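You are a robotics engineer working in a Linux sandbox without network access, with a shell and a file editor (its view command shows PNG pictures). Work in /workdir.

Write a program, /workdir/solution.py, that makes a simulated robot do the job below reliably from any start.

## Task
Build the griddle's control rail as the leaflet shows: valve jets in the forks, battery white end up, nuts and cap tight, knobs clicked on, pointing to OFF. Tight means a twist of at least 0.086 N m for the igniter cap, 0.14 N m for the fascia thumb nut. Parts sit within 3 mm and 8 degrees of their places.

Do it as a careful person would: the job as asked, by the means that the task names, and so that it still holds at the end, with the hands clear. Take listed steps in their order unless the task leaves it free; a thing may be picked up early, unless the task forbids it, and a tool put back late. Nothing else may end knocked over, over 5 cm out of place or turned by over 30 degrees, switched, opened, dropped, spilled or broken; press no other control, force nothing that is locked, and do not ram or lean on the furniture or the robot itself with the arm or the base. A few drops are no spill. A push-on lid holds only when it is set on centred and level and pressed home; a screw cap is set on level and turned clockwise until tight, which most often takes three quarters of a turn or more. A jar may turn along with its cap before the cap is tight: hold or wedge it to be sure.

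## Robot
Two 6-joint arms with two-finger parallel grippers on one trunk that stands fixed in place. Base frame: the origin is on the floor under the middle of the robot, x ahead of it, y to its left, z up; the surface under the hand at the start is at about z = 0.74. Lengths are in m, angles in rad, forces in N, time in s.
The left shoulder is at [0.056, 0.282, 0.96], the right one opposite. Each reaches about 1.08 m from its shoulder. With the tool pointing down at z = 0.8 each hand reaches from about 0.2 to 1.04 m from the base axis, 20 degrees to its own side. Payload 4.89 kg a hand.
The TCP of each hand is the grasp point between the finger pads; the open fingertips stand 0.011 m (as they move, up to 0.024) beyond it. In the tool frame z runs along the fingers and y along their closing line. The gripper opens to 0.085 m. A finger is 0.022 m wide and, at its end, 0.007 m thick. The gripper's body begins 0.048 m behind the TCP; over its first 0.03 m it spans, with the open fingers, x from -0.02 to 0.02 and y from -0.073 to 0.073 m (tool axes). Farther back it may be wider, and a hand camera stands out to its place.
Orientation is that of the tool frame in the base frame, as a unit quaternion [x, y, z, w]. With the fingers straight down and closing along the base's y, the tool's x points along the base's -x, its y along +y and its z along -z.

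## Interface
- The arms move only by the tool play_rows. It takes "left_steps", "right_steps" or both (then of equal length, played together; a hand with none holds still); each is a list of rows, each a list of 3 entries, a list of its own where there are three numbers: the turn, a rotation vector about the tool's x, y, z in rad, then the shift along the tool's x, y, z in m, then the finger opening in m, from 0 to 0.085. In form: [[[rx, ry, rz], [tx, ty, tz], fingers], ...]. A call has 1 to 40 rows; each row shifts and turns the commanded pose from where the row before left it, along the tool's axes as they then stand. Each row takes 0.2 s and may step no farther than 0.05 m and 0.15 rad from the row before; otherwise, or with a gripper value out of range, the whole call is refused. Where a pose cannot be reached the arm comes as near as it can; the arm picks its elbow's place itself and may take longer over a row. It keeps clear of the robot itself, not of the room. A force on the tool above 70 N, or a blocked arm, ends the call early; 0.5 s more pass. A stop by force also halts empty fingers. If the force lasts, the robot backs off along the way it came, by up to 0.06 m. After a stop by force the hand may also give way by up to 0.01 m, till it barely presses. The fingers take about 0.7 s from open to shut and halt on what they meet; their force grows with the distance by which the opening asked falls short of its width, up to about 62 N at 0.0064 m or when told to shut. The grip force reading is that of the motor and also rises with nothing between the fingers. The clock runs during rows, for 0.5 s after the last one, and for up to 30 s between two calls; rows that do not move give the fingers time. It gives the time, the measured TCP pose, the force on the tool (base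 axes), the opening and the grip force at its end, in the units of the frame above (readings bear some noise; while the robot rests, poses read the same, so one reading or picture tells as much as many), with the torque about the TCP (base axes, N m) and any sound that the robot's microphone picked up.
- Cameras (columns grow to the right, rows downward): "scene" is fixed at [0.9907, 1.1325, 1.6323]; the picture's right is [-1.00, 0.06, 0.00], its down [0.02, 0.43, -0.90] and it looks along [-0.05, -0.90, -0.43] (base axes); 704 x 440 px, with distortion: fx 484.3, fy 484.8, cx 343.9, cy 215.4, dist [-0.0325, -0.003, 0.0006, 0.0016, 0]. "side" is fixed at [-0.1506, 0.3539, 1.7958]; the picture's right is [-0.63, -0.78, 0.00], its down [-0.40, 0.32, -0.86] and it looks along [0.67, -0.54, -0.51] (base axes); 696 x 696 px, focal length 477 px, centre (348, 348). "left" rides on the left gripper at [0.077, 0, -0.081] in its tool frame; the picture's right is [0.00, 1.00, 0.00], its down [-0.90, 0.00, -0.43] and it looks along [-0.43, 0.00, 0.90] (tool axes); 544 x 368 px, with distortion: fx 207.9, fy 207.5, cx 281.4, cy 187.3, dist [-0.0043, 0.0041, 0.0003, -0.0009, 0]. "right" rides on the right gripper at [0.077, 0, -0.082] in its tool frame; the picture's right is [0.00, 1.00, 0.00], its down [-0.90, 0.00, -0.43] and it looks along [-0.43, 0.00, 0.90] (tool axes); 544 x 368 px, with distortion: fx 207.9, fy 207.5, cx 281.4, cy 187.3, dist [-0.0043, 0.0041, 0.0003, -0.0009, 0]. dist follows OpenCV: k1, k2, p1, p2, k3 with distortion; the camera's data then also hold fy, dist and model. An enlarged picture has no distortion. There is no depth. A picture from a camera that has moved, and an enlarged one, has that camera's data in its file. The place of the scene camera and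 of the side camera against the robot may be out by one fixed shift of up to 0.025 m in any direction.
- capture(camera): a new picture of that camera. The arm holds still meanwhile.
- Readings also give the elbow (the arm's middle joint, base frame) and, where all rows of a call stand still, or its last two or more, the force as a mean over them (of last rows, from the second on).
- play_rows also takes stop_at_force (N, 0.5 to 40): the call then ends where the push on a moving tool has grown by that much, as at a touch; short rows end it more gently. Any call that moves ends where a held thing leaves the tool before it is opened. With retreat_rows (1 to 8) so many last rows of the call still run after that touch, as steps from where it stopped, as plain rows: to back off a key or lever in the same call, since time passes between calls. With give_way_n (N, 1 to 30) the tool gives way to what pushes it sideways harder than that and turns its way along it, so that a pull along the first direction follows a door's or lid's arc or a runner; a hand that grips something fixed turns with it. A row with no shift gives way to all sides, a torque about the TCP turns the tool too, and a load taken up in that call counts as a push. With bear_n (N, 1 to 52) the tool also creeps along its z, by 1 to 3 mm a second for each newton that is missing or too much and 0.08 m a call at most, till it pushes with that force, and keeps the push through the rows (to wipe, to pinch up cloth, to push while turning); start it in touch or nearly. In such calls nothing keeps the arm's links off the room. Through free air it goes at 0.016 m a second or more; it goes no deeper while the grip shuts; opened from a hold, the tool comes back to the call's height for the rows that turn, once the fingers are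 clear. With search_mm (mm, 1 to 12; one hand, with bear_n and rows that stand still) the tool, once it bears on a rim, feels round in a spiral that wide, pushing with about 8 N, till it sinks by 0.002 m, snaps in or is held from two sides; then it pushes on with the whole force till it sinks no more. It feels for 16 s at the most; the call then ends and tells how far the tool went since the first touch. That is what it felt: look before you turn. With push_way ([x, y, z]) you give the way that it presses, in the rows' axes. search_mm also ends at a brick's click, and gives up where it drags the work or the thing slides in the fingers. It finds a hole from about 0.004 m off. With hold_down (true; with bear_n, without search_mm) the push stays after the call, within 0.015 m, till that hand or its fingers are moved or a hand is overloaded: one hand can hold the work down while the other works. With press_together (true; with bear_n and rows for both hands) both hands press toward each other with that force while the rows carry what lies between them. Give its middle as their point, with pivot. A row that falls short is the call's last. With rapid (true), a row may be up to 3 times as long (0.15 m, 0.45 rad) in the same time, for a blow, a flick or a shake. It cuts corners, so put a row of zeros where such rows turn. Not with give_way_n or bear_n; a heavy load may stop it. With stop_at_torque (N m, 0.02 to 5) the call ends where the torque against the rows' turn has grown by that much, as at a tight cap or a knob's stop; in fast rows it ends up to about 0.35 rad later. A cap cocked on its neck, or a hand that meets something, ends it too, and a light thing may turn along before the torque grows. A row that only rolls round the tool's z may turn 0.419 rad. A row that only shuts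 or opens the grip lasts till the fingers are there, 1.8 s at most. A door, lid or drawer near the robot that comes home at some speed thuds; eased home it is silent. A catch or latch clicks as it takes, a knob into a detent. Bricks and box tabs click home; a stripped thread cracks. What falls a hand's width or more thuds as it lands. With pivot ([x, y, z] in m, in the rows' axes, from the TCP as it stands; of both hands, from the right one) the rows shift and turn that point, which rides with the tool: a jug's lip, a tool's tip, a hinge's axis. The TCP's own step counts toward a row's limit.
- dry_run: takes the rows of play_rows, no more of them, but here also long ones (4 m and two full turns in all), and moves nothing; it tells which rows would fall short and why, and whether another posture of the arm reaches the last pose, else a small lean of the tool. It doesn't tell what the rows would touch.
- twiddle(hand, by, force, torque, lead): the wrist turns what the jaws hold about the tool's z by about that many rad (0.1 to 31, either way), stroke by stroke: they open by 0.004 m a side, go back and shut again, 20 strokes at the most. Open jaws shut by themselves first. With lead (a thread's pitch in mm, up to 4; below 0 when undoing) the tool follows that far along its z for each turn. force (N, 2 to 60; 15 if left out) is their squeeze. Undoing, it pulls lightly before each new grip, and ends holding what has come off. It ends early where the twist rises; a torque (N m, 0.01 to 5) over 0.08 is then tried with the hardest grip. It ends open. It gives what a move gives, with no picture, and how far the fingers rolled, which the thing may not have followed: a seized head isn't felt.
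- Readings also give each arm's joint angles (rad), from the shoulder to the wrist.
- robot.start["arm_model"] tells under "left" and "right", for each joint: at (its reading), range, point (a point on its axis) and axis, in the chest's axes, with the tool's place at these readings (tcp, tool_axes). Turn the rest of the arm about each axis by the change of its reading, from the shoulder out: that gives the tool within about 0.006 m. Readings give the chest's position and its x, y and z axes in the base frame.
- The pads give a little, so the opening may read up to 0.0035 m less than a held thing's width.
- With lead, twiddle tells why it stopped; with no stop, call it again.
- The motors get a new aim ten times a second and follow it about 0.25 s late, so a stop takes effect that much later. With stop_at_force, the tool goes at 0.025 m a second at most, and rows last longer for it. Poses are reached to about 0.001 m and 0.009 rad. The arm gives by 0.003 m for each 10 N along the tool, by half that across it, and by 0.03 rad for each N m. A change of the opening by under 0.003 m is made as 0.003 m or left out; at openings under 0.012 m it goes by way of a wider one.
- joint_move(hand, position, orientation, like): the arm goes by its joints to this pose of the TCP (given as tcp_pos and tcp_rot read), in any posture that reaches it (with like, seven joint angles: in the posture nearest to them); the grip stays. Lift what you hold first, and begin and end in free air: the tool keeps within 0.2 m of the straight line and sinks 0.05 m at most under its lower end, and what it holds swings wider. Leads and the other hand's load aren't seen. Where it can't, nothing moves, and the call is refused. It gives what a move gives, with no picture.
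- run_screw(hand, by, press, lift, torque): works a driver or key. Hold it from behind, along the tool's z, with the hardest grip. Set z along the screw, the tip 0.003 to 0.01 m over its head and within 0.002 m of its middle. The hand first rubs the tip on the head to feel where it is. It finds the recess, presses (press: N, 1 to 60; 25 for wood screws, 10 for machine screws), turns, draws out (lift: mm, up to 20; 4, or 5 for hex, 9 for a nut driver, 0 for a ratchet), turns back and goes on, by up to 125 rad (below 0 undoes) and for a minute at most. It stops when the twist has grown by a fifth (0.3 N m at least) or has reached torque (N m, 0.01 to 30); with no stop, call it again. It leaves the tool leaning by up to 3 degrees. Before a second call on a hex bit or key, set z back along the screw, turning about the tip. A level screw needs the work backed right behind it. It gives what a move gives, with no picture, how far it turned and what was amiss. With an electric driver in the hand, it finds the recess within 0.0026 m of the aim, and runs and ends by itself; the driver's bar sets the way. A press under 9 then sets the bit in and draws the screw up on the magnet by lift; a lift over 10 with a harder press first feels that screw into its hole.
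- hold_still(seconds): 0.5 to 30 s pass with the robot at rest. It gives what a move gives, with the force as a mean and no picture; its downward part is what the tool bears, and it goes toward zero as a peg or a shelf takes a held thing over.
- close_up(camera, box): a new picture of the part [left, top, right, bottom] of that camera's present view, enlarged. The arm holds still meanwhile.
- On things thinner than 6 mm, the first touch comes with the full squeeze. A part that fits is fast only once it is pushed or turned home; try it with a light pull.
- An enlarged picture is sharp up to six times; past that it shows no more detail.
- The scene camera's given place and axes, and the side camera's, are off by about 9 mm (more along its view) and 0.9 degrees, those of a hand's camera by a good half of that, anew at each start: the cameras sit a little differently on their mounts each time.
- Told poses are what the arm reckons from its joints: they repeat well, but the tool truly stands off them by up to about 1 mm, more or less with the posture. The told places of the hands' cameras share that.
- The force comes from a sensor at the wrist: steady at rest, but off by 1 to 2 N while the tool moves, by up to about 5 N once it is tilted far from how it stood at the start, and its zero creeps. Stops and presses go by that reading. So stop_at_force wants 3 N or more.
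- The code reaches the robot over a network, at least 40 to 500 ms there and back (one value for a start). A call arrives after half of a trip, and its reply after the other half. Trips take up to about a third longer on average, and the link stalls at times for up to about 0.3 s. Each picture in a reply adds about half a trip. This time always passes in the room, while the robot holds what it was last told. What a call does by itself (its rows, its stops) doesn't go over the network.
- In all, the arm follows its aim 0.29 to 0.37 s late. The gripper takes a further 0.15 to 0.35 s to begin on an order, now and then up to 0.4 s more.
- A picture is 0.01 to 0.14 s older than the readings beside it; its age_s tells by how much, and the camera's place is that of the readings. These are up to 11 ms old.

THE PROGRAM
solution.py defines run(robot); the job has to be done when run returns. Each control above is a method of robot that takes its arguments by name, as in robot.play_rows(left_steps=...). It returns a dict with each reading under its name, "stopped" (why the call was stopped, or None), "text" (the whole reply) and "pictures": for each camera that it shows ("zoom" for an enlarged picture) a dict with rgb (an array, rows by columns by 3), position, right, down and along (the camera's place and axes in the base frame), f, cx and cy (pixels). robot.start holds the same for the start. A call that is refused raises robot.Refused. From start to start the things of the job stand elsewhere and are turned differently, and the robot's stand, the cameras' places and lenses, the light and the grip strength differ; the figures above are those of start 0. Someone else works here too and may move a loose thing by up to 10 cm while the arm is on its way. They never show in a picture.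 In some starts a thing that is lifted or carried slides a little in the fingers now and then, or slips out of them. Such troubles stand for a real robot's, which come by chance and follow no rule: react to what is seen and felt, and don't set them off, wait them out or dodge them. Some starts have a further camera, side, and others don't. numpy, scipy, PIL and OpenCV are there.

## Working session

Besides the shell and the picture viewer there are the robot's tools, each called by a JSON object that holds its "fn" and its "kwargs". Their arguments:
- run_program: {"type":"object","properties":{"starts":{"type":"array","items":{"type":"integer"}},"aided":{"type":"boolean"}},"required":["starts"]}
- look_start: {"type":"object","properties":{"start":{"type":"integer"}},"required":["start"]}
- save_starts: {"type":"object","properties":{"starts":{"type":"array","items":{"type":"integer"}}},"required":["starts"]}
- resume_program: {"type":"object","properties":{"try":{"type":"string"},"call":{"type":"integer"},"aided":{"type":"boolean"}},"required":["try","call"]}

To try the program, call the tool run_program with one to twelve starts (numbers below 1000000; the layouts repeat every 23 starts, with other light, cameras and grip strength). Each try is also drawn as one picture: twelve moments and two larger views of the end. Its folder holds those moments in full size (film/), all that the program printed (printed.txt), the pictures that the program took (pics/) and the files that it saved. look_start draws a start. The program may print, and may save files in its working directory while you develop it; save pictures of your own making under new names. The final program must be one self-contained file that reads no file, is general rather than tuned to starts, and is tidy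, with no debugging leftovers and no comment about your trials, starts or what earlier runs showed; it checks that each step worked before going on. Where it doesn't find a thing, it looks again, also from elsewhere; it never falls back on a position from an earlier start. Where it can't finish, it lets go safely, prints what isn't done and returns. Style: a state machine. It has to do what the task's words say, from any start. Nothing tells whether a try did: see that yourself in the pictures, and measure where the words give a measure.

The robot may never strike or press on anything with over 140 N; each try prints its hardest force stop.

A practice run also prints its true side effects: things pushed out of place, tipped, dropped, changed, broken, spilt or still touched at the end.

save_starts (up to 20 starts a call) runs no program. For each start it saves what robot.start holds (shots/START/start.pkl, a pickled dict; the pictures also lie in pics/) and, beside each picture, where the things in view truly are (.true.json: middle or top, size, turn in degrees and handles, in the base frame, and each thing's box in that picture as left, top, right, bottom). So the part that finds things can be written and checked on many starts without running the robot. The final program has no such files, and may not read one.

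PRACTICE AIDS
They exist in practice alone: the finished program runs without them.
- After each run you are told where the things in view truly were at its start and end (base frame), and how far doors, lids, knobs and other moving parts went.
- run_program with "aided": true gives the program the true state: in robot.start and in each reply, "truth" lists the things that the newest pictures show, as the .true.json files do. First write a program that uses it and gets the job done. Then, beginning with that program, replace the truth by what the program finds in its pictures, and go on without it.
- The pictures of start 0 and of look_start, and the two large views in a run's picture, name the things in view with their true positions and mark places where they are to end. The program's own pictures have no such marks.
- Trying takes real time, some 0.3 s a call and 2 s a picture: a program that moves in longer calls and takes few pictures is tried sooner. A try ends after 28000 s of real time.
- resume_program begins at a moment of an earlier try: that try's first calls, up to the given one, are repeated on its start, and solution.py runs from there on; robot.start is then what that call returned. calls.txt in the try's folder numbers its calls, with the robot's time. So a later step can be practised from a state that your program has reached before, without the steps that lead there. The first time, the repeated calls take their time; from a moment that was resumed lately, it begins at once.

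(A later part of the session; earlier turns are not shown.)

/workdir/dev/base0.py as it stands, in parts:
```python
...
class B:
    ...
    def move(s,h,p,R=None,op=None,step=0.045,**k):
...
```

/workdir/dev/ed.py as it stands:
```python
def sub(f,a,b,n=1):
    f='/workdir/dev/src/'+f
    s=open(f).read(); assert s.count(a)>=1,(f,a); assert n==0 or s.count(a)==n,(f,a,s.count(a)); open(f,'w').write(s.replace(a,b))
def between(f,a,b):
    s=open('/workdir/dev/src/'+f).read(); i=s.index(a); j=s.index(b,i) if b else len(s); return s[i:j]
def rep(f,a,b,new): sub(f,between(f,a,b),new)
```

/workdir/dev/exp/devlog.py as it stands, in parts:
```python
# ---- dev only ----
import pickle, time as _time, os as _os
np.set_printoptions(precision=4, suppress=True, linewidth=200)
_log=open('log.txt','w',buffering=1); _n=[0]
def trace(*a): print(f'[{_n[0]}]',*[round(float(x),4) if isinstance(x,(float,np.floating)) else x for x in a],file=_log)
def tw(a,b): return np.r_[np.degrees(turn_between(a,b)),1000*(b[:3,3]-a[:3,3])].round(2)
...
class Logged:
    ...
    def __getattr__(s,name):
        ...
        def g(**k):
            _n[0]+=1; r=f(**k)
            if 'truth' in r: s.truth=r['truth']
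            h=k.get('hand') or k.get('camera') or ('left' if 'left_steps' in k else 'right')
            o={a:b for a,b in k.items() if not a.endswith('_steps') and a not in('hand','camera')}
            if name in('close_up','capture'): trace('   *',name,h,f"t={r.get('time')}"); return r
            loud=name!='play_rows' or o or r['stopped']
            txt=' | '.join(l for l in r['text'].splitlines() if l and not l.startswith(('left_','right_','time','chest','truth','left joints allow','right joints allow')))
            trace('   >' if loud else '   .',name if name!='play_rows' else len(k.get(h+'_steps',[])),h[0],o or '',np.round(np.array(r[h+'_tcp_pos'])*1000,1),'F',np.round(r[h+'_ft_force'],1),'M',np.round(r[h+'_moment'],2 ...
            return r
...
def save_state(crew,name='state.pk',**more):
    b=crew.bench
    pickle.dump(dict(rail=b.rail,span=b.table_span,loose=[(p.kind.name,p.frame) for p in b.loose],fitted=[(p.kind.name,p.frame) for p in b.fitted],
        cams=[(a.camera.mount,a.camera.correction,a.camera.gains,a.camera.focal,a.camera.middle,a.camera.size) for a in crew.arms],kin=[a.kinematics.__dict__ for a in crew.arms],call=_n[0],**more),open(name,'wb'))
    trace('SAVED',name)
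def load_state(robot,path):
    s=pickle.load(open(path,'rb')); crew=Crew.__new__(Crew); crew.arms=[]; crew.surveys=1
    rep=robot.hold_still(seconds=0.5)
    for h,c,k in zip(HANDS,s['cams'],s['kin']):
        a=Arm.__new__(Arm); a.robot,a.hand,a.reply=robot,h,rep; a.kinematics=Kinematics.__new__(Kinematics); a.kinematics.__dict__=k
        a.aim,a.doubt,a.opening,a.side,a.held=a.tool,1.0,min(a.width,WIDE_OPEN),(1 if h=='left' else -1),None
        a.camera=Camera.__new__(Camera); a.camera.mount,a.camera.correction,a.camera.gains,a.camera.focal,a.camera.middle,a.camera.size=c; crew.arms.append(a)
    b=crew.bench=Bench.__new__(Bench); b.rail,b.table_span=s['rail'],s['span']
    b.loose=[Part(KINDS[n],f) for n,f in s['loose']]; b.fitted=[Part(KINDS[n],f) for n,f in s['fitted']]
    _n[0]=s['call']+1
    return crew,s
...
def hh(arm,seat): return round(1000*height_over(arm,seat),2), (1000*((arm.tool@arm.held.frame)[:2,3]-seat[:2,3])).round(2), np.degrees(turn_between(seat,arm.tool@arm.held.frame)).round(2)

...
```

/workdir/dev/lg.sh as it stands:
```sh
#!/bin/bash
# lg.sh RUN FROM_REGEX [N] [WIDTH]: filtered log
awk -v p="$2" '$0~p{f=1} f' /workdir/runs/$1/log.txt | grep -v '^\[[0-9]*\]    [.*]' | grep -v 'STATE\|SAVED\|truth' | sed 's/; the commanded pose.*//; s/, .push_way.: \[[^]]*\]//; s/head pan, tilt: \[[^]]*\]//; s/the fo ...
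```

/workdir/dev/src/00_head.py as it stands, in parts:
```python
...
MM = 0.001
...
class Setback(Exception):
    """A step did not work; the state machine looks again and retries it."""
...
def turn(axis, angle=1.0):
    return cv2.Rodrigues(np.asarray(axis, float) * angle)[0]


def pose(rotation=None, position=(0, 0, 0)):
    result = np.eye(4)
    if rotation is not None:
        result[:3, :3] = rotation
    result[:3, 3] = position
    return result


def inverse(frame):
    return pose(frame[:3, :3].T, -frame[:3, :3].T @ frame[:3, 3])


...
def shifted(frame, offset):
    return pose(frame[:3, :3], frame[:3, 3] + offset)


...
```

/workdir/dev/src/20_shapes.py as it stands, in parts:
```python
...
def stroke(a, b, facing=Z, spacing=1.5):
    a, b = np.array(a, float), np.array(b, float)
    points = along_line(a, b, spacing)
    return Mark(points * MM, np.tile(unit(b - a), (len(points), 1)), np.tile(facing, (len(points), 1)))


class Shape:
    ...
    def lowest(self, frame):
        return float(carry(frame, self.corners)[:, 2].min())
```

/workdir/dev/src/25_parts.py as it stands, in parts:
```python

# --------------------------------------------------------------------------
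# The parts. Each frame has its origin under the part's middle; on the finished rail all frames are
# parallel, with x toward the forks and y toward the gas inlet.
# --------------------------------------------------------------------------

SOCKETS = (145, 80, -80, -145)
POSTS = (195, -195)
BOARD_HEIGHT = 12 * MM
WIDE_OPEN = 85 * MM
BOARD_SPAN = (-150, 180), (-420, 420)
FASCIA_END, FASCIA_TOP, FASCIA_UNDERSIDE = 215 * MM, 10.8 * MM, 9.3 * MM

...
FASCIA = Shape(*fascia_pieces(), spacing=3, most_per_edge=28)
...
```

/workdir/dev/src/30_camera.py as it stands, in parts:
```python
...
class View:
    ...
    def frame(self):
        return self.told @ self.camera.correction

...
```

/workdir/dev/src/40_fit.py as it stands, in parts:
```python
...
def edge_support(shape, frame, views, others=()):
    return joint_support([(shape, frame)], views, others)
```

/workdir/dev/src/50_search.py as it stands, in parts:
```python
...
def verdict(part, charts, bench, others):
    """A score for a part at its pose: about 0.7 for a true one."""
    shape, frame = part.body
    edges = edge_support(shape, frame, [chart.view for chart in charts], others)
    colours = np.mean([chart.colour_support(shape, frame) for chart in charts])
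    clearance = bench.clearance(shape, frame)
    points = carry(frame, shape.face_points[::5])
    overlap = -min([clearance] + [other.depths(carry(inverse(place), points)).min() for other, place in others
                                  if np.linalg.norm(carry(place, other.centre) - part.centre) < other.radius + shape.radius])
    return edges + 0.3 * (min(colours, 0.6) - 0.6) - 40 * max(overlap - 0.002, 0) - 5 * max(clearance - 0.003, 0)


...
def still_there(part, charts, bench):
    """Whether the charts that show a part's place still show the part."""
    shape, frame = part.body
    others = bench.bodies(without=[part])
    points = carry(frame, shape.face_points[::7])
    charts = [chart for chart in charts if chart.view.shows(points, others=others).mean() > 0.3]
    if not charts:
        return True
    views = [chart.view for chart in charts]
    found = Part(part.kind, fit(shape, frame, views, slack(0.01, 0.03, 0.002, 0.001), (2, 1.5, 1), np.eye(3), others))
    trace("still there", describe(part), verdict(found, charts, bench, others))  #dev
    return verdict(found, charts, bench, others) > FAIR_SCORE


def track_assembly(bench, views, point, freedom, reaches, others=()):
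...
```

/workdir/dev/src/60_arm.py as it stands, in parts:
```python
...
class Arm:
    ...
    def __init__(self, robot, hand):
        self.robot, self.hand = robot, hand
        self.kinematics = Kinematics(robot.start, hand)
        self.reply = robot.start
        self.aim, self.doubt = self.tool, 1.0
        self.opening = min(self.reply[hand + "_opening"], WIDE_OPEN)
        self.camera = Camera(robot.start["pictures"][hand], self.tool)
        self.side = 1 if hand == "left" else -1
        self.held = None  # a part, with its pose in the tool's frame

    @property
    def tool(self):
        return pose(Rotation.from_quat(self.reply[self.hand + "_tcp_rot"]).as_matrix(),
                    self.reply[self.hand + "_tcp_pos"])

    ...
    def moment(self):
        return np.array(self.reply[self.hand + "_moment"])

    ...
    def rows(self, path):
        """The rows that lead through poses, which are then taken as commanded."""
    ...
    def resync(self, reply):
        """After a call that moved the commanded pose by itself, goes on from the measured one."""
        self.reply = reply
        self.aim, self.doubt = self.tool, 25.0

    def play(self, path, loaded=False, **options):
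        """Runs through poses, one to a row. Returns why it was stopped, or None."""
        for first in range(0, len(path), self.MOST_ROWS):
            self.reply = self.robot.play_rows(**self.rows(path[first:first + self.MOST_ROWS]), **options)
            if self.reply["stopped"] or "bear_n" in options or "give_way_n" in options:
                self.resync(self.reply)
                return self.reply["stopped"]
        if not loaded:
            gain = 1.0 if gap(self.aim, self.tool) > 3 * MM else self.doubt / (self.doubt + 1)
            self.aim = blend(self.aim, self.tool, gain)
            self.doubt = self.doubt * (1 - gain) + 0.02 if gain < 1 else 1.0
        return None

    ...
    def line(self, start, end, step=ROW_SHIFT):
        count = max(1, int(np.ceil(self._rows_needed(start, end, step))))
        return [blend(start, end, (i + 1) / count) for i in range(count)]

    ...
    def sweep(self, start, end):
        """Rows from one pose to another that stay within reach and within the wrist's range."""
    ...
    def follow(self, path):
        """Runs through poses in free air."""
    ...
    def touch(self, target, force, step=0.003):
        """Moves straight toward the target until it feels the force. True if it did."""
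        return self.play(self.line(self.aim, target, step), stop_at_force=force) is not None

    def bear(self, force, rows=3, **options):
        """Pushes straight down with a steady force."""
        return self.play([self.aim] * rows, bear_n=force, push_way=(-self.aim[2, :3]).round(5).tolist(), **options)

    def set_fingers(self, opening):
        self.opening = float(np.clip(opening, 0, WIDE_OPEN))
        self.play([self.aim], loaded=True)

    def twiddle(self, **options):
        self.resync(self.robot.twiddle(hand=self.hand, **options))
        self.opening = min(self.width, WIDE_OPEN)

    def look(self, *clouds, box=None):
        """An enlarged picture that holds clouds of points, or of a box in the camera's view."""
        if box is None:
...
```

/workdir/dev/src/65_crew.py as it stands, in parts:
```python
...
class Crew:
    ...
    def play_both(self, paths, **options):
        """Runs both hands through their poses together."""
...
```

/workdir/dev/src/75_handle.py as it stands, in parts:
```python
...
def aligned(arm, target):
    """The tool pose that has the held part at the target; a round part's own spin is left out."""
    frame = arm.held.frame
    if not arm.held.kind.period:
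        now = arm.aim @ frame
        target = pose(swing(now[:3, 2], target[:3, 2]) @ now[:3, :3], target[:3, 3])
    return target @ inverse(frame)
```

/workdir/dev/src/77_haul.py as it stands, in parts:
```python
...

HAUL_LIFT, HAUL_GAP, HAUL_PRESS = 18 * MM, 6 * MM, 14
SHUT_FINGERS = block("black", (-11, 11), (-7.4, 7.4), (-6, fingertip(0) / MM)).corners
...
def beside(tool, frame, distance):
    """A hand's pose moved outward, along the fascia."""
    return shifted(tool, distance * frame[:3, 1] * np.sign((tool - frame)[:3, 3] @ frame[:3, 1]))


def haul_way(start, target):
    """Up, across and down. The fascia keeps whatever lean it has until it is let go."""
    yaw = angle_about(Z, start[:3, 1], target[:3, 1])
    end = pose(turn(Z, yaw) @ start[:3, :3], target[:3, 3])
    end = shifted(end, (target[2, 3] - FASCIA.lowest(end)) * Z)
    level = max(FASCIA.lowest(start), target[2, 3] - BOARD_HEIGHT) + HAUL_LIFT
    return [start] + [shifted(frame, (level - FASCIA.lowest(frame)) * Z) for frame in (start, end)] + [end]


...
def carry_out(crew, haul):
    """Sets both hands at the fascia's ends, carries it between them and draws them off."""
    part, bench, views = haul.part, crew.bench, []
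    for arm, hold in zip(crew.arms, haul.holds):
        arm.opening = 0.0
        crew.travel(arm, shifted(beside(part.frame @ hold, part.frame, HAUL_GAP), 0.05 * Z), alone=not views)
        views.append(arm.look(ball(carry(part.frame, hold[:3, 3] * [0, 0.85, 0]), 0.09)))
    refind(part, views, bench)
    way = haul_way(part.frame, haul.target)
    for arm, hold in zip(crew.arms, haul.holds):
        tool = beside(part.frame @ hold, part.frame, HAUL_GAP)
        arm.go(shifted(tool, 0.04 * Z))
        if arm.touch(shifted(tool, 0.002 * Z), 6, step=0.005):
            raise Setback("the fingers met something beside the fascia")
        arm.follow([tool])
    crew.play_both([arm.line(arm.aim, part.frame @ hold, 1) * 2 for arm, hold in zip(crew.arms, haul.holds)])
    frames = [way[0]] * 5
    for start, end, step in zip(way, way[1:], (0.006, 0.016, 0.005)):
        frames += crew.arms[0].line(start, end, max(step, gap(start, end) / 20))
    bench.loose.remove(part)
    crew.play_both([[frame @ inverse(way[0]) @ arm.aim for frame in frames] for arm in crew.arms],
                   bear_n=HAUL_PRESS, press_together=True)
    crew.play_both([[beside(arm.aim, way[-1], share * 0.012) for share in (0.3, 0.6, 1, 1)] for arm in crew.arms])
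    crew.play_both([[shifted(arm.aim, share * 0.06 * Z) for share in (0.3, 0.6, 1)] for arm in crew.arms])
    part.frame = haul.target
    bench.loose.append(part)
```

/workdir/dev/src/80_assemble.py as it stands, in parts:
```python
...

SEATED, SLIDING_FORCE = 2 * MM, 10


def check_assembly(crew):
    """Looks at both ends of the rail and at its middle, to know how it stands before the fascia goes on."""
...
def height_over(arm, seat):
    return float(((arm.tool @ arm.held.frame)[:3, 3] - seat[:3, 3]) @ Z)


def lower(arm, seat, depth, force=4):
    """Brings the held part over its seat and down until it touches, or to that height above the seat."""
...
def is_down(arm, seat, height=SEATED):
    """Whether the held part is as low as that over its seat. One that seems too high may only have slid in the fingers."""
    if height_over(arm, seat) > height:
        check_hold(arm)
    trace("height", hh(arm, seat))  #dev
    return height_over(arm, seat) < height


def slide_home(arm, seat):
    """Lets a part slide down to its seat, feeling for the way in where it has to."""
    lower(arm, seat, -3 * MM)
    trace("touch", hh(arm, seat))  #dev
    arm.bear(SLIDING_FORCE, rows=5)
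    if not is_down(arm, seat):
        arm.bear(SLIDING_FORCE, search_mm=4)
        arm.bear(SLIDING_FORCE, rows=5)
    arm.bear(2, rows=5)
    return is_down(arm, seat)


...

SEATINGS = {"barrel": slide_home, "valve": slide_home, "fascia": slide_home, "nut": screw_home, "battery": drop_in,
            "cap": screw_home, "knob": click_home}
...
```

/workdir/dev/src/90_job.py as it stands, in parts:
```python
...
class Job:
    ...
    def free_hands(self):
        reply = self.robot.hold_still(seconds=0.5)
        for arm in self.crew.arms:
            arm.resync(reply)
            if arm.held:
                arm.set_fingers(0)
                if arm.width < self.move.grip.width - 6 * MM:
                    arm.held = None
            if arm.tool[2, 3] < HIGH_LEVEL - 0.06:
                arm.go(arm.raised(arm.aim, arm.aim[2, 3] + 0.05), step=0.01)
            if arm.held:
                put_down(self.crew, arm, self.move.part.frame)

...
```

```bash
cd /workdir
cat > /tmp/e.py <<'EOF'
import sys; sys.path.insert(0,'/workdir/dev')
from ed import *
# --- arm: sounds and slips
sub('60_arm.py','''        self.held = None  # a part, with its pose in the tool's frame
''','''        self.held = None  # a part, with its pose in the tool's frame
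        self.heard = ""
''')
rep('60_arm.py','''            self.reply = self.robot.play_rows(**self.rows(path[first''','''        if not loaded:''','''            self.reply = self.robot.play_rows(**self.rows(path[first:first + self.MOST_ROWS]), **options)
            self.heard += self.reply["text"].partition("heard:")[2].partition("\\n")[0]
            if self.held and (self.width < EMPTY_WIDTH or "left the tool" in (self.reply["stopped"] or "")):
                raise Setback(f"the {self.held.kind.name} slipped from the fingers")
            if self.reply["stopped"] or "bear_n" in options:
                self.resync(self.reply)
                return self.reply["stopped"]
''')
sub('60_arm.py','''# --------------------------------------------------------------------------

class Arm:''','''# --------------------------------------------------------------------------

EMPTY_WIDTH = 3 * MM


class Arm:''')
sub('60_arm.py','''    def twiddle(self, **options):
        self.resync(self.robot.twiddle(hand=self.hand, **options))
        self.opening = min(self.width, WIDE_OPEN)
''','''    def twiddle(self, **options):
        """Turns what is between the fingers, stroke by stroke. Returns why it was stopped, or None."""
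        self.resync(self.robot.twiddle(hand=self.hand, **options))
        self.opening = min(self.width, WIDE_OPEN)
        return self.reply["stopped"]
''')
# --- seating
rep('80_assemble.py','def slide_home','SEATINGS =','''def press(arm, force):
    """Goes on down until the held part bears with that force."""
    for _ in range(3):
        arm.bear(force, rows=6)
        if arm.force[2] > 0.6 * force:
            return


def ease(arm):
    arm.bear(2, rows=6)


def sink(arm, seat, height):
    """Lets the held part slide down to that height over its seat, feeling for the way in where it has to."""
    lower(arm, seat, -3 * MM)
    trace("touch", hh(arm, seat))  #dev
    press(arm, SLIDING_FORCE)
    if is_down(arm, seat, height):
        return True
    arm.bear(SLIDING_FORCE, search_mm=4)
    press(arm, SLIDING_FORCE)
    return is_down(arm, seat, height)


def slide_home(arm, seat):
    down = sink(arm, seat, SEATED)
    ease(arm)
    return down


def drop_in(arm, seat):
    """Feeds the battery into the barrel as far as the fingers allow."""
    drop = arm.held.kind.drop
    if lower(arm, seat, drop) and not is_down(arm, seat, drop + 8 * MM):
        arm.bear(5, search_mm=3)
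        ease(arm)
    return is_down(arm, seat, drop + 8 * MM)


def recentre(arm, upright):
    """Takes the open fingers back to the thread's axis, at the height that they have reached."""
    arm.follow(arm.sweep(arm.aim, shifted(upright, (arm.tool[2, 3] - upright[2, 3]) * Z)))


def tighten(arm, upright, wanted):
    """Turns on with the hardest grip until the wrist feels the wanted twist. Returns the most that it felt."""
    opening, twists = arm.opening, []
    for _ in range(3):
        arm.set_fingers(0)
        unloaded = arm.moment[2]
        for _ in range(5):
            arm.play([arm.aim @ pose(turn(Z, angle)) for angle in (0.06, 0.12, 0.18)], loaded=True)
            twists.append(arm.moment[2] - unloaded)
            if len(twists) > 1 and min(twists[-2:]) > wanted:
                break
        arm.set_fingers(opening)
        recentre(arm, upright)
        trace("twists", np.round(twists, 2))  #dev
        if min(twists[-2:]) > wanted:
            break
    return sorted(twists)[-2]


def screw_home(arm, seat):
    """Sets a nut or the cap on its thread and turns it tight. One that binds early is undone again."""
    pitch, length, tight = THREADS[arm.held.kind.name]
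    down = sink(arm, seat, length + 3 * MM)
    ease(arm)
    if not down:
        return False
    upright = aligned(arm, seat)
    for _ in range(3):
        stopped = arm.twiddle(by=2 * np.pi * (length / MM + 3) / pitch / 3, force=15, torque=tight, lead=pitch)
        recentre(arm, upright)
        trace("twiddled", hh(arm, seat))  #dev
        if stopped:
            break
    if height_over(arm, seat) < 3 * MM and tighten(arm, upright, tight + 0.05) > tight:
        return True
    for _ in range(3):
        if arm.twiddle(by=-25, force=30, lead=-pitch):
            break
    arm.set_fingers(0)
    return False


def click_home(arm, seat):
    """Presses a knob onto its stem until it snaps on. Where nothing is heard, a light pull tells whether it did."""
    arm.heard = ""
    down = sink(arm, seat, 4 * MM)
    for force in (22, 34, 44, 52):
        if down and "snap" not in arm.heard:
            arm.bear(force, rows=6)
    trace("pressed", hh(arm, seat), arm.heard)  #dev
    ease(arm)
    return "snap" in arm.heard or down and arm.touch(shifted(arm.aim, 8 * MM * Z), 4, step=0.001)


''')
sub('80_assemble.py','SEATED, SLIDING_FORCE = 2 * MM, 10\n','''SEATED, SLIDING_FORCE = 2 * MM, 10
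# A thread's pitch in millimetres, the length over which it is screwed on, and the twist that counts as tight.
THREADS = {"nut": (1.0, 7 * MM, 0.14), "cap": (2.0, 5 * MM, 0.086)}
''')
# --- fascia ambiguity
sub('50_search.py','''    edges = edge_support(shape, frame, [chart.view for chart in charts], others)
''','''    views = [chart.view for chart in charts]
    edges = edge_support(shape, frame, views, others)
    if shape is FASCIA and any(edge_support(shape, shifted(frame, along * frame[:3, 1]), views, others) > edges
                               for along in (DIAL_PITCH, -DIAL_PITCH)):
        return 0.0
''')
sub('25_parts.py','FASCIA_END, FASCIA_TOP, FASCIA_UNDERSIDE = 215 * MM, 10.8 * MM, 9.3 * MM','FASCIA_END, FASCIA_TOP, FASCIA_UNDERSIDE, DIAL_PITCH = 215 * MM, 10.8 * MM, 9.3 * MM, 65 * MM')
# --- haul
sub('77_haul.py','HAUL_LIFT, HAUL_GAP, HAUL_PRESS = 18 * MM, 6 * MM, 14','HAUL_LIFT, HAUL_GAP, HAUL_PRESS = 6 * MM, 6 * MM, 18')
sub('77_haul.py','level = max(FASCIA.lowest(start), target[2, 3] - BOARD_HEIGHT) + HAUL_LIFT','level = max(FASCIA.lowest(start), target[2, 3]) + HAUL_LIFT')
rep('77_haul.py','    frames = [way[0]] * 5','    crew.play_both([[beside(arm.aim, way[-1]','''    frames = [way[0]] * 7
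    for start, end in zip(way, way[1:]):
        frames += crew.arms[0].line(start, end, 0.005)
    bench.loose.remove(part)
    for first in range(0, len(frames) - 1, Arm.MOST_ROWS):
        since, *ahead = frames[first:first + Arm.MOST_ROWS + 1]
        crew.play_both([[frame @ inverse(since) @ arm.aim for frame in ahead] for arm in crew.arms],
                       bear_n=HAUL_PRESS, press_together=True)
''')
sub('90_job.py','''                if arm.width < self.move.grip.width - 6 * MM:
                    arm.held = None
''','''                arm.held = held if arm.width > EMPTY_WIDTH else None
''')
sub('90_job.py','''            if arm.held:
                arm.set_fingers(0)
''','''            if arm.held:
                held, arm.held = arm.held, None
                arm.set_fingers(0)
''')
EOF
python3 /tmp/e.py
python3 - <<'EOF'
import re
f='/workdir/dev/exp/devlog.py'; s=open(f).read()
s=s.replace("pickle.dump(dict(rail=b.rail,","pickle.dump(dict(board=b.board,rail=b.rail,").replace("b.rail,b.table_span=s['rail'],s['span']","b.board,b.rail,b.table_span=s.get('board',s['rail']),s['rail'],s['span']").replace("min(a.width,WIDE_OPEN),(1 if h=='left' else -1),None","min(a.width,WIDE_OPEN),(1 if h=='left' else -1),None; a.heard=''")
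s=s.replace("txt[:500])","re.sub(r'head pan, tilt: \\[[^]]*\\]|; the commanded pose[^|]*','',txt)[:500])").replace("import pickle, time as _time, os as _os","import pickle, re, time as _time, os as _os")
s=s.replace("o={a:b for a,b in k.items() if not a.endswith('_steps') and a not in('hand','camera')}","o={a:b for a,b in k.items() if not a.endswith('_steps') and a not in('hand','camera','push_way')}")
s=s.replace("def trace(*a): print(f'[{_n[0]}]',","def trace(*a): print(f'[{_n[0]}]',")
open(f,'w').write(s)
EOF
dev/build.sh dev/exp/none.py; cat dev/_n.py
```

```text
2531 solution.py
exec(open('_m.py').read().split("if __name__=='__main__'")[0])
for n in map(int,sys.argv[1:]):
    crew=synth(n); bench=crew.bench; out=f'{n}:'; t0=time.time(); worst=0
    for k in KINDS.values():
        for step in range(16):
            if not bench.open_seats(k) or not any(p.kind is k for p in bench.loose): break
            t=time.time()
            try: m=plan_step(crew,k)
            except Setback as e:
                out+=f' FAIL({k.name} {[describe(p) for p in bench.loose if p.kind is k]})'; bench.loose=[p for p in bench.loose if p.kind is not k]; bench.fitted+=[Part(k,s) for s in bench.open_seats(k)]; break
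            finally: worst=max(worst,time.time()-t)
            if isinstance(m,Haul): out+=' HAUL'; m.part.frame=m.target; continue
            l=np.degrees([lean_of(m.part.frame@m.grip.tool),lean_of(m.target@m.grip.tool)]).round().astype(int)
            out+=f" {m.part.kind.name[:3]}{m.arm.hand[0].upper()}{'' if m.final else '>'}{f'({l[0]},{l[1]})' if l.any() else ''}{'' if m.margin==MARGINS[0] else '!'}"
            m.part.frame=m.target
            if m.final: bench.loose.remove(m.part); bench.fitted.append(m.part)
    print(out,f'| {time.time()-t0:.0f}s worst {worst:.0f}s',flush=True)
```

```bash
cd /workdir/dev; cat _m.py _j.py | head -70
```

```text
exec(open('lib.py').read())
exec(open('_j.py').read().split("if __name__")[0].split("\n",1)[1])
def snap(*a): pass
NAMES={'gas valve':'valve','igniter barrel':'barrel','control fascia':'fascia','fascia thumb nut':'nut','igniter battery':'battery','igniter cap':'cap','burner knob':'knob'}
RAILS={2:(.795,-.115),4:(.795,-.115),6:(.795,-.115),9:(0.845,-0.115),11:(0.795,-0.015),13:(0.845,-0.015),15:(0.845,-0.065),20:(0.845,-0.015)}
class FakeRobot: pass
def synth(n):
    T=truth(n); r=FakeRobot(); r.start=pickle.load(open(f'/workdir/shots/{n}/start.pkl','rb')); crew=Crew(r)
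    b=[t for t in T if 'board' in t['name']]; rr=[t for t in T if t['name']=='gas rail']
    xy=(rr[0]['centre'][0],rr[0]['centre'][1]-0.013) if rr else (b[0]['centre'][0]-0.015,b[0]['centre'][1]) if b else RAILS[n]
    bench=crew.bench=Bench.__new__(Bench); bench.rail=pose(None,(*xy,0.752)); bench.table_span=[(-216,208),(-660,532)]; bench.loose=[]; bench.fitted=[]
    for t in T:
        if t['name'] in NAMES:
            k=KINDS[NAMES[t['name']]]; R=turn(Z,np.radians(t['yaw']+90))
            if k.name=='fascia': R=turn(Y,np.radians(t['tilt']))@R
            elif t['tilt']>60: R=R@turn(X if k.name=='valve' else Y,np.radians(t['tilt']))
            f=pose(R,np.array(t['centre'])-R@k.shape.centre)
            if k.name!='fascia': f=shifted(f,-bench.clearance(k.shape,f)*Z)
            bench.loose.append(Part(k,f))
    return crew
if __name__=='__main__':
  for n in map(int,sys.argv[1:]):
    crew=synth(n); bench=crew.bench
    for k in('barrel','valve'):
        bench.loose=[p for p in bench.loose if p.kind.name!=k]; bench.fitted+=[Part(KINDS[k],s) for s in bench.open_seats(KINDS[k])]
    f=[p for p in bench.loose if p.kind.name=='fascia'][0]; out=f'{n} {np.round(bench.local(f.frame[:3,3])[:2]*1000)}'
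    for step in range(5):
        t=time.time(); pl=Planner(crew,f); m=next(filter(None,(pl.direct(f.frame,g) for g in MARGINS)),None)
        if m: out+=f' | direct {m.arm.hand} lean {np.degrees(lean_of(f.frame@m.grip.tool)):.0f}'; break
        h=plan_haul(pl)
        if not h: out+=f' | NONE {time.time()-t:.1f}s'; break
        out+=f' | haul {np.round(bench.local(h.target[:3,3])[:2]*1000)} leans {[round(np.degrees(lean_of(f.frame@x))) for x in h.holds]} cam {[np.round((f.frame@x)[:2,0],1).tolist() for x in h.holds]} {time.time()-t:.1f}s'; f.frame=h.target
    print(out,flush=True)
exec(open('lib.py').read())
import json,glob
def truth(n):
    best=[]
    for f in glob.glob(f'/workdir/shots/{n}/pics/*.true.json'):
        t=json.load(open(f))['things']
        best+=[a for a in t if not any(a['name']==b['name'] and a['centre']==b['centre'] for b in best)]
    return best
if __name__=='__main__':
  for n in range(23):
    T=truth(n); s=pickle.load(open(f'/workdir/shots/{n}/start.pkl','rb')); K={h:Kinematics(s,h) for h in HANDS}
    f=[t for t in T if 'fascia' in t['name'] and 'nut' not in t['name']][0]
    r=[t for t in T if t['name']=='gas rail']
    if not r: print(n,'no rail',f); continue
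    r=r[0]
    F=pose(turn(Z,np.radians(f['yaw']+90)),np.array(f['centre'])-0.0054*Z); R=pose(None,(r['centre'][0],r['centre'][1]-0.013,0.752+0.066))
    out=[]
    for h in HANDS:
        def ok(frame,y,lean): return any(K[h].reaches(frame@pose(turn(X,lean)@turn(Z,a)@TOOL_DOWN,(0,y,0.024)),shifted(frame@pose(turn(X,lean)@turn(Z,a)@TOOL_DOWN,(0,y,0.024)),0.04*Z)) for a in(np.pi/2,-np.pi/2))
        Fn=F if F[0,0]>0 else F@pose(turn(Z,np.pi))
        ys=[y for y in np.arange(-0.2,0.201,0.01) if ok(Fn,y,0)]; yr=[y for y in np.arange(-0.2,0.201,0.01) if ok(R,y,0)]
        out.append(f"{h[0]} pick {(round(min(ys),2),round(max(ys),2)) if ys else None} seat {(round(min(yr),2),round(max(yr),2)) if yr else None}".replace('np.float64',''))
    print(n,'rail',np.round(R[:2,3],3),'fascia',f['centre'],'yaw',f['yaw']+90,'tilt',f['tilt'],out)
```

{"fn": "run_program", "kwargs": {"starts": [1,2,3,4], "aided": true}}

```text
start 1: the program ran to its end; ended at 1198 s after 472 calls; force stops 0; side effects: none; picture: runs/019_start1/film.png
truly, at the start (base frame, m): gas valve middle [0.713, 0.313, 0.783], turned 74.0 degrees; gas valve middle [0.97, 0.321, 0.783], turned -27.0 degrees; gas valve middle [0.731, 0.172, 0.783], turned 88.0 degrees; gas valve middle [0.915, 0.395, 0.783], turned -11.0 degrees; igniter barrel middle [0.804, 0.339, 0.778], turned -104.0 degrees; igniter battery middle [0.657, -0.087, 0.765], turned 153.0 degrees; control fascia middle [0.975, -0.015, 0.757], turned -90.0 degrees; burner knob middle [0.669, -0.297, 0.753], turned -26.0 degrees; burner knob middle [0.781, -0.301, 0.765], turned 13.0 degrees; burner knob middle [0.934, -0.371, 0.765], turned 159.0 degrees; burner knob middle [0.84, -0.405, 0.765], turned -80.0 degrees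; igniter cap middle [0.709, -0.062, 0.766], turned -108.0 degrees; fascia thumb nut middle [0.657, -0.028, 0.747], turned 150.0 degrees; fascia thumb nut middle [0.74, -0.2, 0.759], turned -90.0 degrees; gas rail middle [0.845, -0.002, 0.798], turned -90.0 degrees
truly, at the end (base frame, m): gas valve middle [0.86, 0.13, 0.823], turned -90.0 degrees; gas valve middle [0.86, -0.095, 0.823], turned -90.0 degrees; gas valve middle [0.86, -0.16, 0.823], turned -90.0 degrees; gas valve middle [0.86, 0.065, 0.823], turned -90.0 degrees; igniter barrel middle [0.845, -0.015, 0.818], turned 178.0 degrees; igniter battery middle [0.846, -0.015, 0.829], turned 146.0 degrees; control fascia middle [0.846, -0.014, 0.824], turned -90.0 degrees; burner knob middle [0.845, -0.16, 0.846], turned -91.0 degrees; burner knob middle [0.846, 0.13, 0.846], turned -90.0 degrees; burner knob middle [0.846, 0.066, 0.846], turned -90.0 degrees; burner knob middle [0.846, -0.095, 0.846], turned -91.0 degrees; igniter cap middle [0.845, -0.015, 0.848], turned -149.0 degrees; fascia thumb nut middle [0.845, 0.18, 0.837], turned 159.0 degrees; fascia thumb nut middle [0.845, -0.21, 0.837], turned -124.0 degrees
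The control rail is built.

start 2: the program ran to its end; ended at 1259 s after 462 calls; force stops 0; side effects: none; picture: runs/019_start2/film.png
truly, at the start (base frame, m): gas valve middle [0.894, 0.22, 0.783], turned 30.0 degrees; gas valve middle [0.711, 0.277, 0.783], turned -176.0 degrees; gas valve middle [0.693, 0.104, 0.783], turned -55.0 degrees; gas valve middle [0.774, 0.275, 0.783], turned 21.0 degrees; igniter barrel middle [0.712, -0.026, 0.778], turned 55.0 degrees; igniter battery middle [0.708, -0.1, 0.777], turned 168.0 degrees; control fascia middle [0.925, -0.115, 0.757], turned -90.0 degrees; burner knob middle [0.662, -0.521, 0.765], turned -147.0 degrees; burner knob middle [0.703, -0.331, 0.765], turned -41.0 degrees; burner knob middle [0.876, -0.508, 0.765], turned -52.0 degrees; burner knob middle [0.919, -0.447, 0.765], turned 166.0 degrees; igniter cap middle [0.606, -0.162, 0.754], turned 72.0 degrees; fascia thumb nut middle [0.626, -0.086, 0.747], turned 157.0 degrees; fascia thumb nut middle [0.664, -0.011, 0.759], turned 77.0 degrees
truly, at the end (base frame, m): gas valve middle [0.81, 0.03, 0.823], turned -90.0 degrees; gas valve middle [0.81, -0.195, 0.823], turned -90.0 degrees; gas valve middle [0.81, -0.26, 0.823], turned -90.0 degrees; gas valve middle [0.81, -0.035, 0.823], turned -90.0 degrees; igniter barrel middle [0.795, -0.115, 0.818], turned -2.0 degrees; igniter battery middle [0.795, -0.115, 0.829], turned 158.0 degrees; control fascia middle [0.796, -0.114, 0.824], turned -90.0 degrees; burner knob middle [0.796, -0.035, 0.846], turned -90.0 degrees; burner knob middle [0.796, -0.195, 0.846], turned -90.0 degrees; burner knob middle [0.795, 0.03, 0.846], turned -90.0 degrees; burner knob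 middle [0.796, -0.26, 0.846], turned -90.0 degrees; igniter cap middle [0.795, -0.115, 0.848], turned 45.0 degrees; fascia thumb nut middle [0.795, -0.31, 0.837], turned 122.0 degrees; fascia thumb nut middle [0.795, 0.08, 0.837], turned 61.0 degrees
choose: no loose barrel is known
choose: no loose nut is known
The control rail is built.

start 3: the program ran to its end; ended at 1459 s after 594 calls; force stops 0; side effects: none; picture: runs/019_start3/film.png
truly, at the start (base frame, m): gas valve middle [0.663, 0.076, 0.783], turned 102.0 degrees; gas valve middle [0.927, 0.276, 0.783], turned 121.0 degrees; gas valve middle [0.658, 0.382, 0.783], turned 136.0 degrees; gas valve middle [0.813, 0.291, 0.767], turned 68.0 degrees; igniter barrel middle [0.655, 0.305, 0.778], turned -13.0 degrees; igniter battery middle [0.617, -0.027, 0.765], turned -152.0 degrees; control fascia middle [0.925, -0.015, 0.757], turned -90.0 degrees; burner knob middle [0.606, -0.292, 0.753], turned -108.0 degrees; burner knob middle [0.774, -0.468, 0.753], turned 156.0 degrees; burner knob middle [0.869, -0.33, 0.765], turned 99.0 degrees; burner knob middle [0.755, -0.292, 0.765], turned 135.0 degrees; igniter cap middle [0.599, -0.113, 0.754], turned 24.0 degrees; fascia thumb nut middle [0.636, 0.018, 0.75], turned -92.0 degrees; fascia thumb nut middle [0.657, -0.195, 0.759], turned 117.0 degrees; gas rail middle [0.795, -0.002, 0.798], turned -90.0 degrees
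truly, at the end (base frame, m): gas valve middle [0.809, -0.161, 0.823], turned -91.0 degrees; gas valve middle [0.809, 0.065, 0.823], turned -89.0 degrees; gas valve middle [0.809, -0.095, 0.823], turned -89.0 degrees; gas valve middle [0.809, 0.13, 0.823], turned -90.0 degrees; igniter barrel middle [0.794, -0.015, 0.818], turned -2.0 degrees; igniter battery middle [0.794, -0.016, 0.829], turned -155.0 degrees; control fascia middle [0.794, -0.015, 0.824], turned -90.0 degrees; burner knob middle [0.794, 0.13, 0.846], turned -90.0 degrees; burner knob middle [0.795, 0.064, 0.846], turned -89.0 degrees; burner knob middle [0.795, -0.16, 0.846], turned -90.0 degrees; burner knob middle [0.795, -0.095, 0.846], turned -91.0 degrees; igniter cap middle [0.794, -0.015, 0.848], turned 138.0 degrees; fascia thumb nut middle [0.794, -0.21, 0.837], turned 5.0 degrees; fascia thumb nut middle [0.794, 0.18, 0.837], turned 129.0 degrees
choose: no loose nut is known
choose: no loose nut is known
pick: the nut is not where it was
pick: the cap is not where it was
The control rail is built.

start 4: the program ran to its end; ended at 1194 s after 578 calls; force stops 0; side effects: none; picture: runs/019_start4/film.png
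truly, at the start (base frame, m): gas valve middle [0.823, 0.279, 0.783], turned -121.0 degrees; gas valve middle [0.912, 0.191, 0.783], turned 61.0 degrees; gas valve middle [0.67, 0.132, 0.783], turned 60.0 degrees; gas valve middle [0.763, 0.304, 0.783], turned -21.0 degrees; igniter barrel middle [0.735, 0.208, 0.778], turned 127.0 degrees; igniter battery middle [0.61, -0.146, 0.765], turned 130.0 degrees; control fascia middle [0.961, -0.076, 0.752], turned 92.0 degrees; burner knob middle [0.731, -0.557, 0.753], turned -93.0 degrees; burner knob middle [0.626, -0.457, 0.753], turned -29.0 degrees; burner knob middle [0.879, -0.45, 0.765], turned 141.0 degrees; burner knob middle [0.924, -0.38, 0.765], turned 175.0 degrees; igniter cap middle [0.617, -0.276, 0.754], turned 151.0 degrees; fascia thumb nut middle [0.624, -0.233, 0.747], turned 177.0 degrees; fascia thumb nut middle [0.69, -0.3, 0.759], turned -90.0 degrees
truly, at the end (base frame, m): gas valve middle [0.823, 0.279, 0.783], turned -121.0 degrees; gas valve middle [0.912, 0.191, 0.783], turned 61.0 degrees; gas valve middle [0.67, 0.132, 0.783], turned 60.0 degrees; gas valve middle [0.763, 0.304, 0.783], turned -21.0 degrees; igniter barrel middle [0.735, 0.208, 0.778], turned 127.0 degrees; igniter battery middle [0.61, -0.146, 0.765], turned 130.0 degrees; control fascia middle [0.961, -0.076, 0.752], turned 92.0 degrees; burner knob middle [0.731, -0.557, 0.753], turned -93.0 degrees; burner knob middle [0.626, -0.457, 0.753], turned -29.0 degrees; burner knob middle [0.879, -0.45, 0.765], turned 141.0 degrees; burner knob middle [0.924, -0.38, 0.765], turned 175.0 degrees; igniter cap middle [0.617, -0.276, 0.754], turned 151.0 degrees; fascia thumb nut middle [0.624, -0.233, 0.747], turned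 177.0 degrees; fascia thumb nut middle [0.69, -0.3, 0.759], turned -90.0 degrees
choose: no loose barrel is known
choose: no loose barrel is known
choose: no loose barrel is known
choose: no loose barrel is known
choose: no loose barrel is known
choose: no loose barrel is known
choose: no loose barrel is known
choose: no loose barrel is known
Not done: barrel, valve, fascia, nut, battery, cap, knob
```

```bash
cd /workdir; ls -l --time-style=full-iso runs/019_start*/solution.py runs/019_start*/log.txt | awk '{print $7,$9}'; dev/lg.sh 019_start4 'STATE' 70 200; grep -m1 'truth' runs/019_start4/log.txt | cut -c1-1500
```

```text
10:32:15.197791346 runs/019_start1/log.txt
09:57:32.899377831 runs/019_start1/solution.py
10:33:33.372730758 runs/019_start2/log.txt
09:57:32.521568871 runs/019_start2/solution.py
10:35:43.440736244 runs/019_start3/log.txt
09:57:33.212761235 runs/019_start3/solution.py
10:26:23.556712629 runs/019_start4/log.txt
09:57:33.660193975 runs/019_start4/solution.py
[12] rough 0.8393
[26] gauge right [ 0.7946 -0.1152 0.7523] [ 0.7966 -0.1128 0.7523] 0.7363 [-0.0011 0.0025 -0.0048]
[41] gauge left [ 0.7935 -0.1154 0.7301] [ 0.7963 -0.1142 0.7301] 0.6009 [-0.0015 -0.0138 0.0128]
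[41] fascia matches [0.41]
[46] inspect [ 0.6279 -0.4578 0.7532] ['knob', 'nut'] knob [ 625.9 -456.6 753.5] yaw 60.8 tilt 0.5 s 0.75
[50] inspect [ 0.7343 -0.5585 0.7532] ['knob', 'nut', 'battery'] knob [ 730.9 -557.3 753.9] yaw -3.6 tilt 0.3 s 0.73
[54] inspect [ 0.6234 -0.2338 0.7532] ['nut', 'knob', 'barrel', 'cap'] nut [ 623.6 -233.2 746.5] yaw -5.4 tilt 0.3 s 0.77
[58] inspect [ 0.6035 -0.1477 0.7532] ['battery', 'nut', 'valve'] battery [ 609.5 -146.3 764.9] yaw 1.0 tilt 0.3 s 0.73
[62] inspect [ 0.6155 -0.2755 0.7532] ['cap', 'knob', 'barrel'] cap [ 616.4 -276.5 754.7] yaw -1.2 tilt 0.2 s 0.79
[66] inspect [ 0.6882 -0.2969 0.7532] ['nut'] none
[70] inspect [ 0.9241 -0.3797 0.7532] ['knob'] none
[74] inspect [ 0.8779 -0.4495 0.7532] ['knob'] knob [ 876.5 -446.6 756. ] yaw 18.9 tilt 143.5 s 0.60
[78] inspect [ 0.9757 -0.6974 0.7532] ['valve'] none
[82] inspect [ 0.9792 -0.7122 0.7532] ['valve'] none
[87] inspect [0.5921 0.1471 0.7532] ['nut', 'barrel', 'cap', 'knob'] none
[91] inspect [0.5921 0.2494 0.7532] ['nut', 'battery', 'knob'] none
[95] inspect [0.7577 0.284 0.7532] ['valve', 'knob', 'battery'] none
[99] inspect [0.8211 0.278 0.7532] ['valve'] none
[103] inspect [0.7377 0.2079 0.7532] ['barrel', 'cap', 'nut'] none
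[107] inspect [0.674 0.1432 0.7532] ['valve'] none
[111] inspect [0.5924 0.4028 0.7532] ['nut', 'battery'] none
[115] inspect [0.9142 0.1934 0.7532] ['valve'] none
[119] inspect [0.7905 0.1258 0.7532] ['nut'] none
[119] HAVE fascia [960.7 -76.3 752.5] yaw -177.9 tilt 10.9 s 0.67
[119] HAVE knob [ 625.9 -456.6 753.5] yaw 60.8 tilt 0.5 s 0.75
[119] HAVE knob [ 730.9 -557.3 753.9] yaw -3.6 tilt 0.3 s 0.73
[119] HAVE nut [ 623.6 -233.2 746.5] yaw -5.4 tilt 0.3 s 0.77
[119] HAVE battery [ 609.5 -146.3 764.9] yaw 1.0 tilt 0.3 s 0.73
[119] HAVE cap [ 616.4 -276.5 754.7] yaw -1.2 tilt 0.2 s 0.79
[119] HAVE knob [ 876.5 -446.6 756. ] yaw 18.9 tilt 143.5 s 0.60
[119] SETBACK no loose barrel is known
[120] > hold_still r {'seconds': 0.5} [ 480.1 -600.4 1049.8] F [ 0.5 -0.3 -0.1] M [ 0.03 0.09 -0.02] w 0.0852 
[132] track 0.61 [ 0. 0. -0.34 -0.39 2.31 0.7 ]
[132] still there fascia [960.7 -76.3 752.5] yaw -177.9 tilt 10.9 s 0.67 0.8612
[132] still there knob [ 625.9 -456.6 753.5] yaw 60.8 tilt 0.5 s 0.75 0.7341
[132] still there knob [ 730.9 -557.3 753.9] yaw -3.6 tilt 0.3 s 0.73 0.8092
[132] still there nut [ 623.6 -233.2 746.5] yaw -5.4 tilt 0.3 s 0.77 0.7557
[132] still there battery [ 609.5 -146.3 764.9] yaw 1.0 tilt 0.3 s 0.73 0.8515
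[132] still there cap [ 616.4 -276.5 754.7] yaw -1.2 tilt 0.2 s 0.79 0.796
[132] still there knob [ 876.5 -446.6 756. ] yaw 18.9 tilt 143.5 s 0.60 0.7578
[136] inspect [ 0.9248 -0.3781 0.7532] ['knob'] knob [ 923.2 -379.9 765.7] yaw -95.6 tilt 0.4 s 0.71
[140] inspect [ 0.9793 -0.615 0.7532] ['valve'] none
[144] inspect [ 0.6894 -0.2984 0.7532] ['nut'] none
[149] inspect [0.5944 0.3075 0.7532] ['nut', 'battery'] none
[153] inspect [0.5944 0.3565 0.7532] ['nut', 'battery', 'knob'] none
[157] inspect [0.5944 0.2435 0.7532] ['nut', 'barrel', 'cap', 'knob'] none
[161] inspect [0.5943 0.1526 0.7532] ['nut', 'knob', 'barrel', 'cap'] none
[165] inspect [0.7611 0.2974 0.7532] ['valve'] none
[169] inspect [0.674 0.1394 0.7532] ['valve'] none
[173] inspect [0.7349 0.2039 0.7532] ['barrel', 'cap'] none
[177] inspect [0.8223 0.2823 0.7532] ['valve'] none
[181] inspect [0.8171 0.2969 0.7532] ['valve', 'nut', 'battery'] none
[185] inspect [0.9221 0.1977 0.7532] ['valve'] none
[189] inspect [0.7994 0.1275 0.7532] ['nut'] none
[193] inspect [0.7689 0.3269 0.7532] ['valve'] none
[193] HAVE fascia [960.7 -76.3 752.5] yaw -177.9 tilt 10.9 s 0.67
[193] HAVE knob [ 625.9 -456.6 753.5] yaw 60.8 tilt 0.5 s 0.75
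[193] HAVE knob [ 730.9 -557.3 753.9] yaw -3.6 tilt 0.3 s 0.73
[193] HAVE nut [ 623.6 -233.2 746.5] yaw -5.4 tilt 0.3 s 0.77
[193] HAVE battery [ 609.5 -146.3 764.9] yaw 1.0 tilt 0.3 s 0.73
[193] HAVE cap [ 616.4 -276.5 754.7] yaw -1.2 tilt 0.2 s 0.79
[193] HAVE knob [ 876.5 -446.6 756. ] yaw 18.9 tilt 143.5 s 0.60
[193] HAVE knob [ 923.2 -379.9 765.7] yaw -95.6 tilt 0.4 s 0.71
[193] SETBACK no loose barrel is known
[194] > hold_still r {'seconds': 0.5} [ 480.2 -600.8 1049.6] F [ 0.3 -0.6 0.1] M [0.08 0.04 0. ] w 0.0852 
[206] track 0.57 [ 0. -0. 0.35 0.94 -0.23 -0.04]
[206] still there fascia [960.7 -76.3 752.5] yaw -177.9 tilt 10.9 s 0.67 0.4153
[206] still there knob [ 625.9 -456.6 753.5] yaw 60.8 tilt 0.5 s 0.75 0.7652
[206] still there knob [ 730.9 -557.3 753.9] yaw -3.6 tilt 0.3 s 0.73 0.7931
[206] still there nut [ 623.6 -233.2 746.5] yaw -5.4 tilt 0.3 s 0.77 0.8246
[119] truth [('gas valve', [0.823, 0.279, 0.783], -121.0, 0, [0.752, 0.813]), ('gas valve', [0.912, 0.191, 0.783], 61.0, 0, [0.752, 0.813]), ('gas valve', [0.67, 0.132, 0.783], 60.0, 0, [0.752, 0.813]), ('gas valve', [0.763, 0.304, 0.783], -21.0, 0, [0.752, 0.813]), ('igniter barrel', [0.735, 0.208, 0.778], 127.0, 0, [0.752, 0.805]), ('igniter battery', [0.61, -0.146, 0.765], 130.0, 0, [0.74, 0.791]), ('control fascia', [0.961, -0.076, 0.752], 92.0, 12, [0.74, 0.764]), ('burner knob', [0.731, -0.557, 0.753], -93.0, 0, [0.74, 0.766]), ('burner knob', [0.626, -0.457, 0.753], -29.0, 0, [0.74, 0.766]), ('burner knob', [0.879, -0.45, 0.765], 141.0, 0, [0.752, 0.778]), ('burner knob', [0.924, -0.38, 0.765], 175.0, 0, [0.752, 0.778]), ('igniter cap', [0.617, -0.276, 0.754], 151.0, 0, [0.74, 0.768]), ('fascia thumb nut', [0.624, -0.233, 0.747], 177.0, 0, [0.74, 0.754]), ('fascia thumb nut', [0.69, -0.3, 0.759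], -90.0, 0, [0.752, 0.766]), ('gas rail', [0.795, -0.102, 0.798], -90.0, 0, [0.752, 0.844]), ('griddle board', [0.81, -0.115, 0.753], -90.0, 0, [0.74, 0.766])]
```

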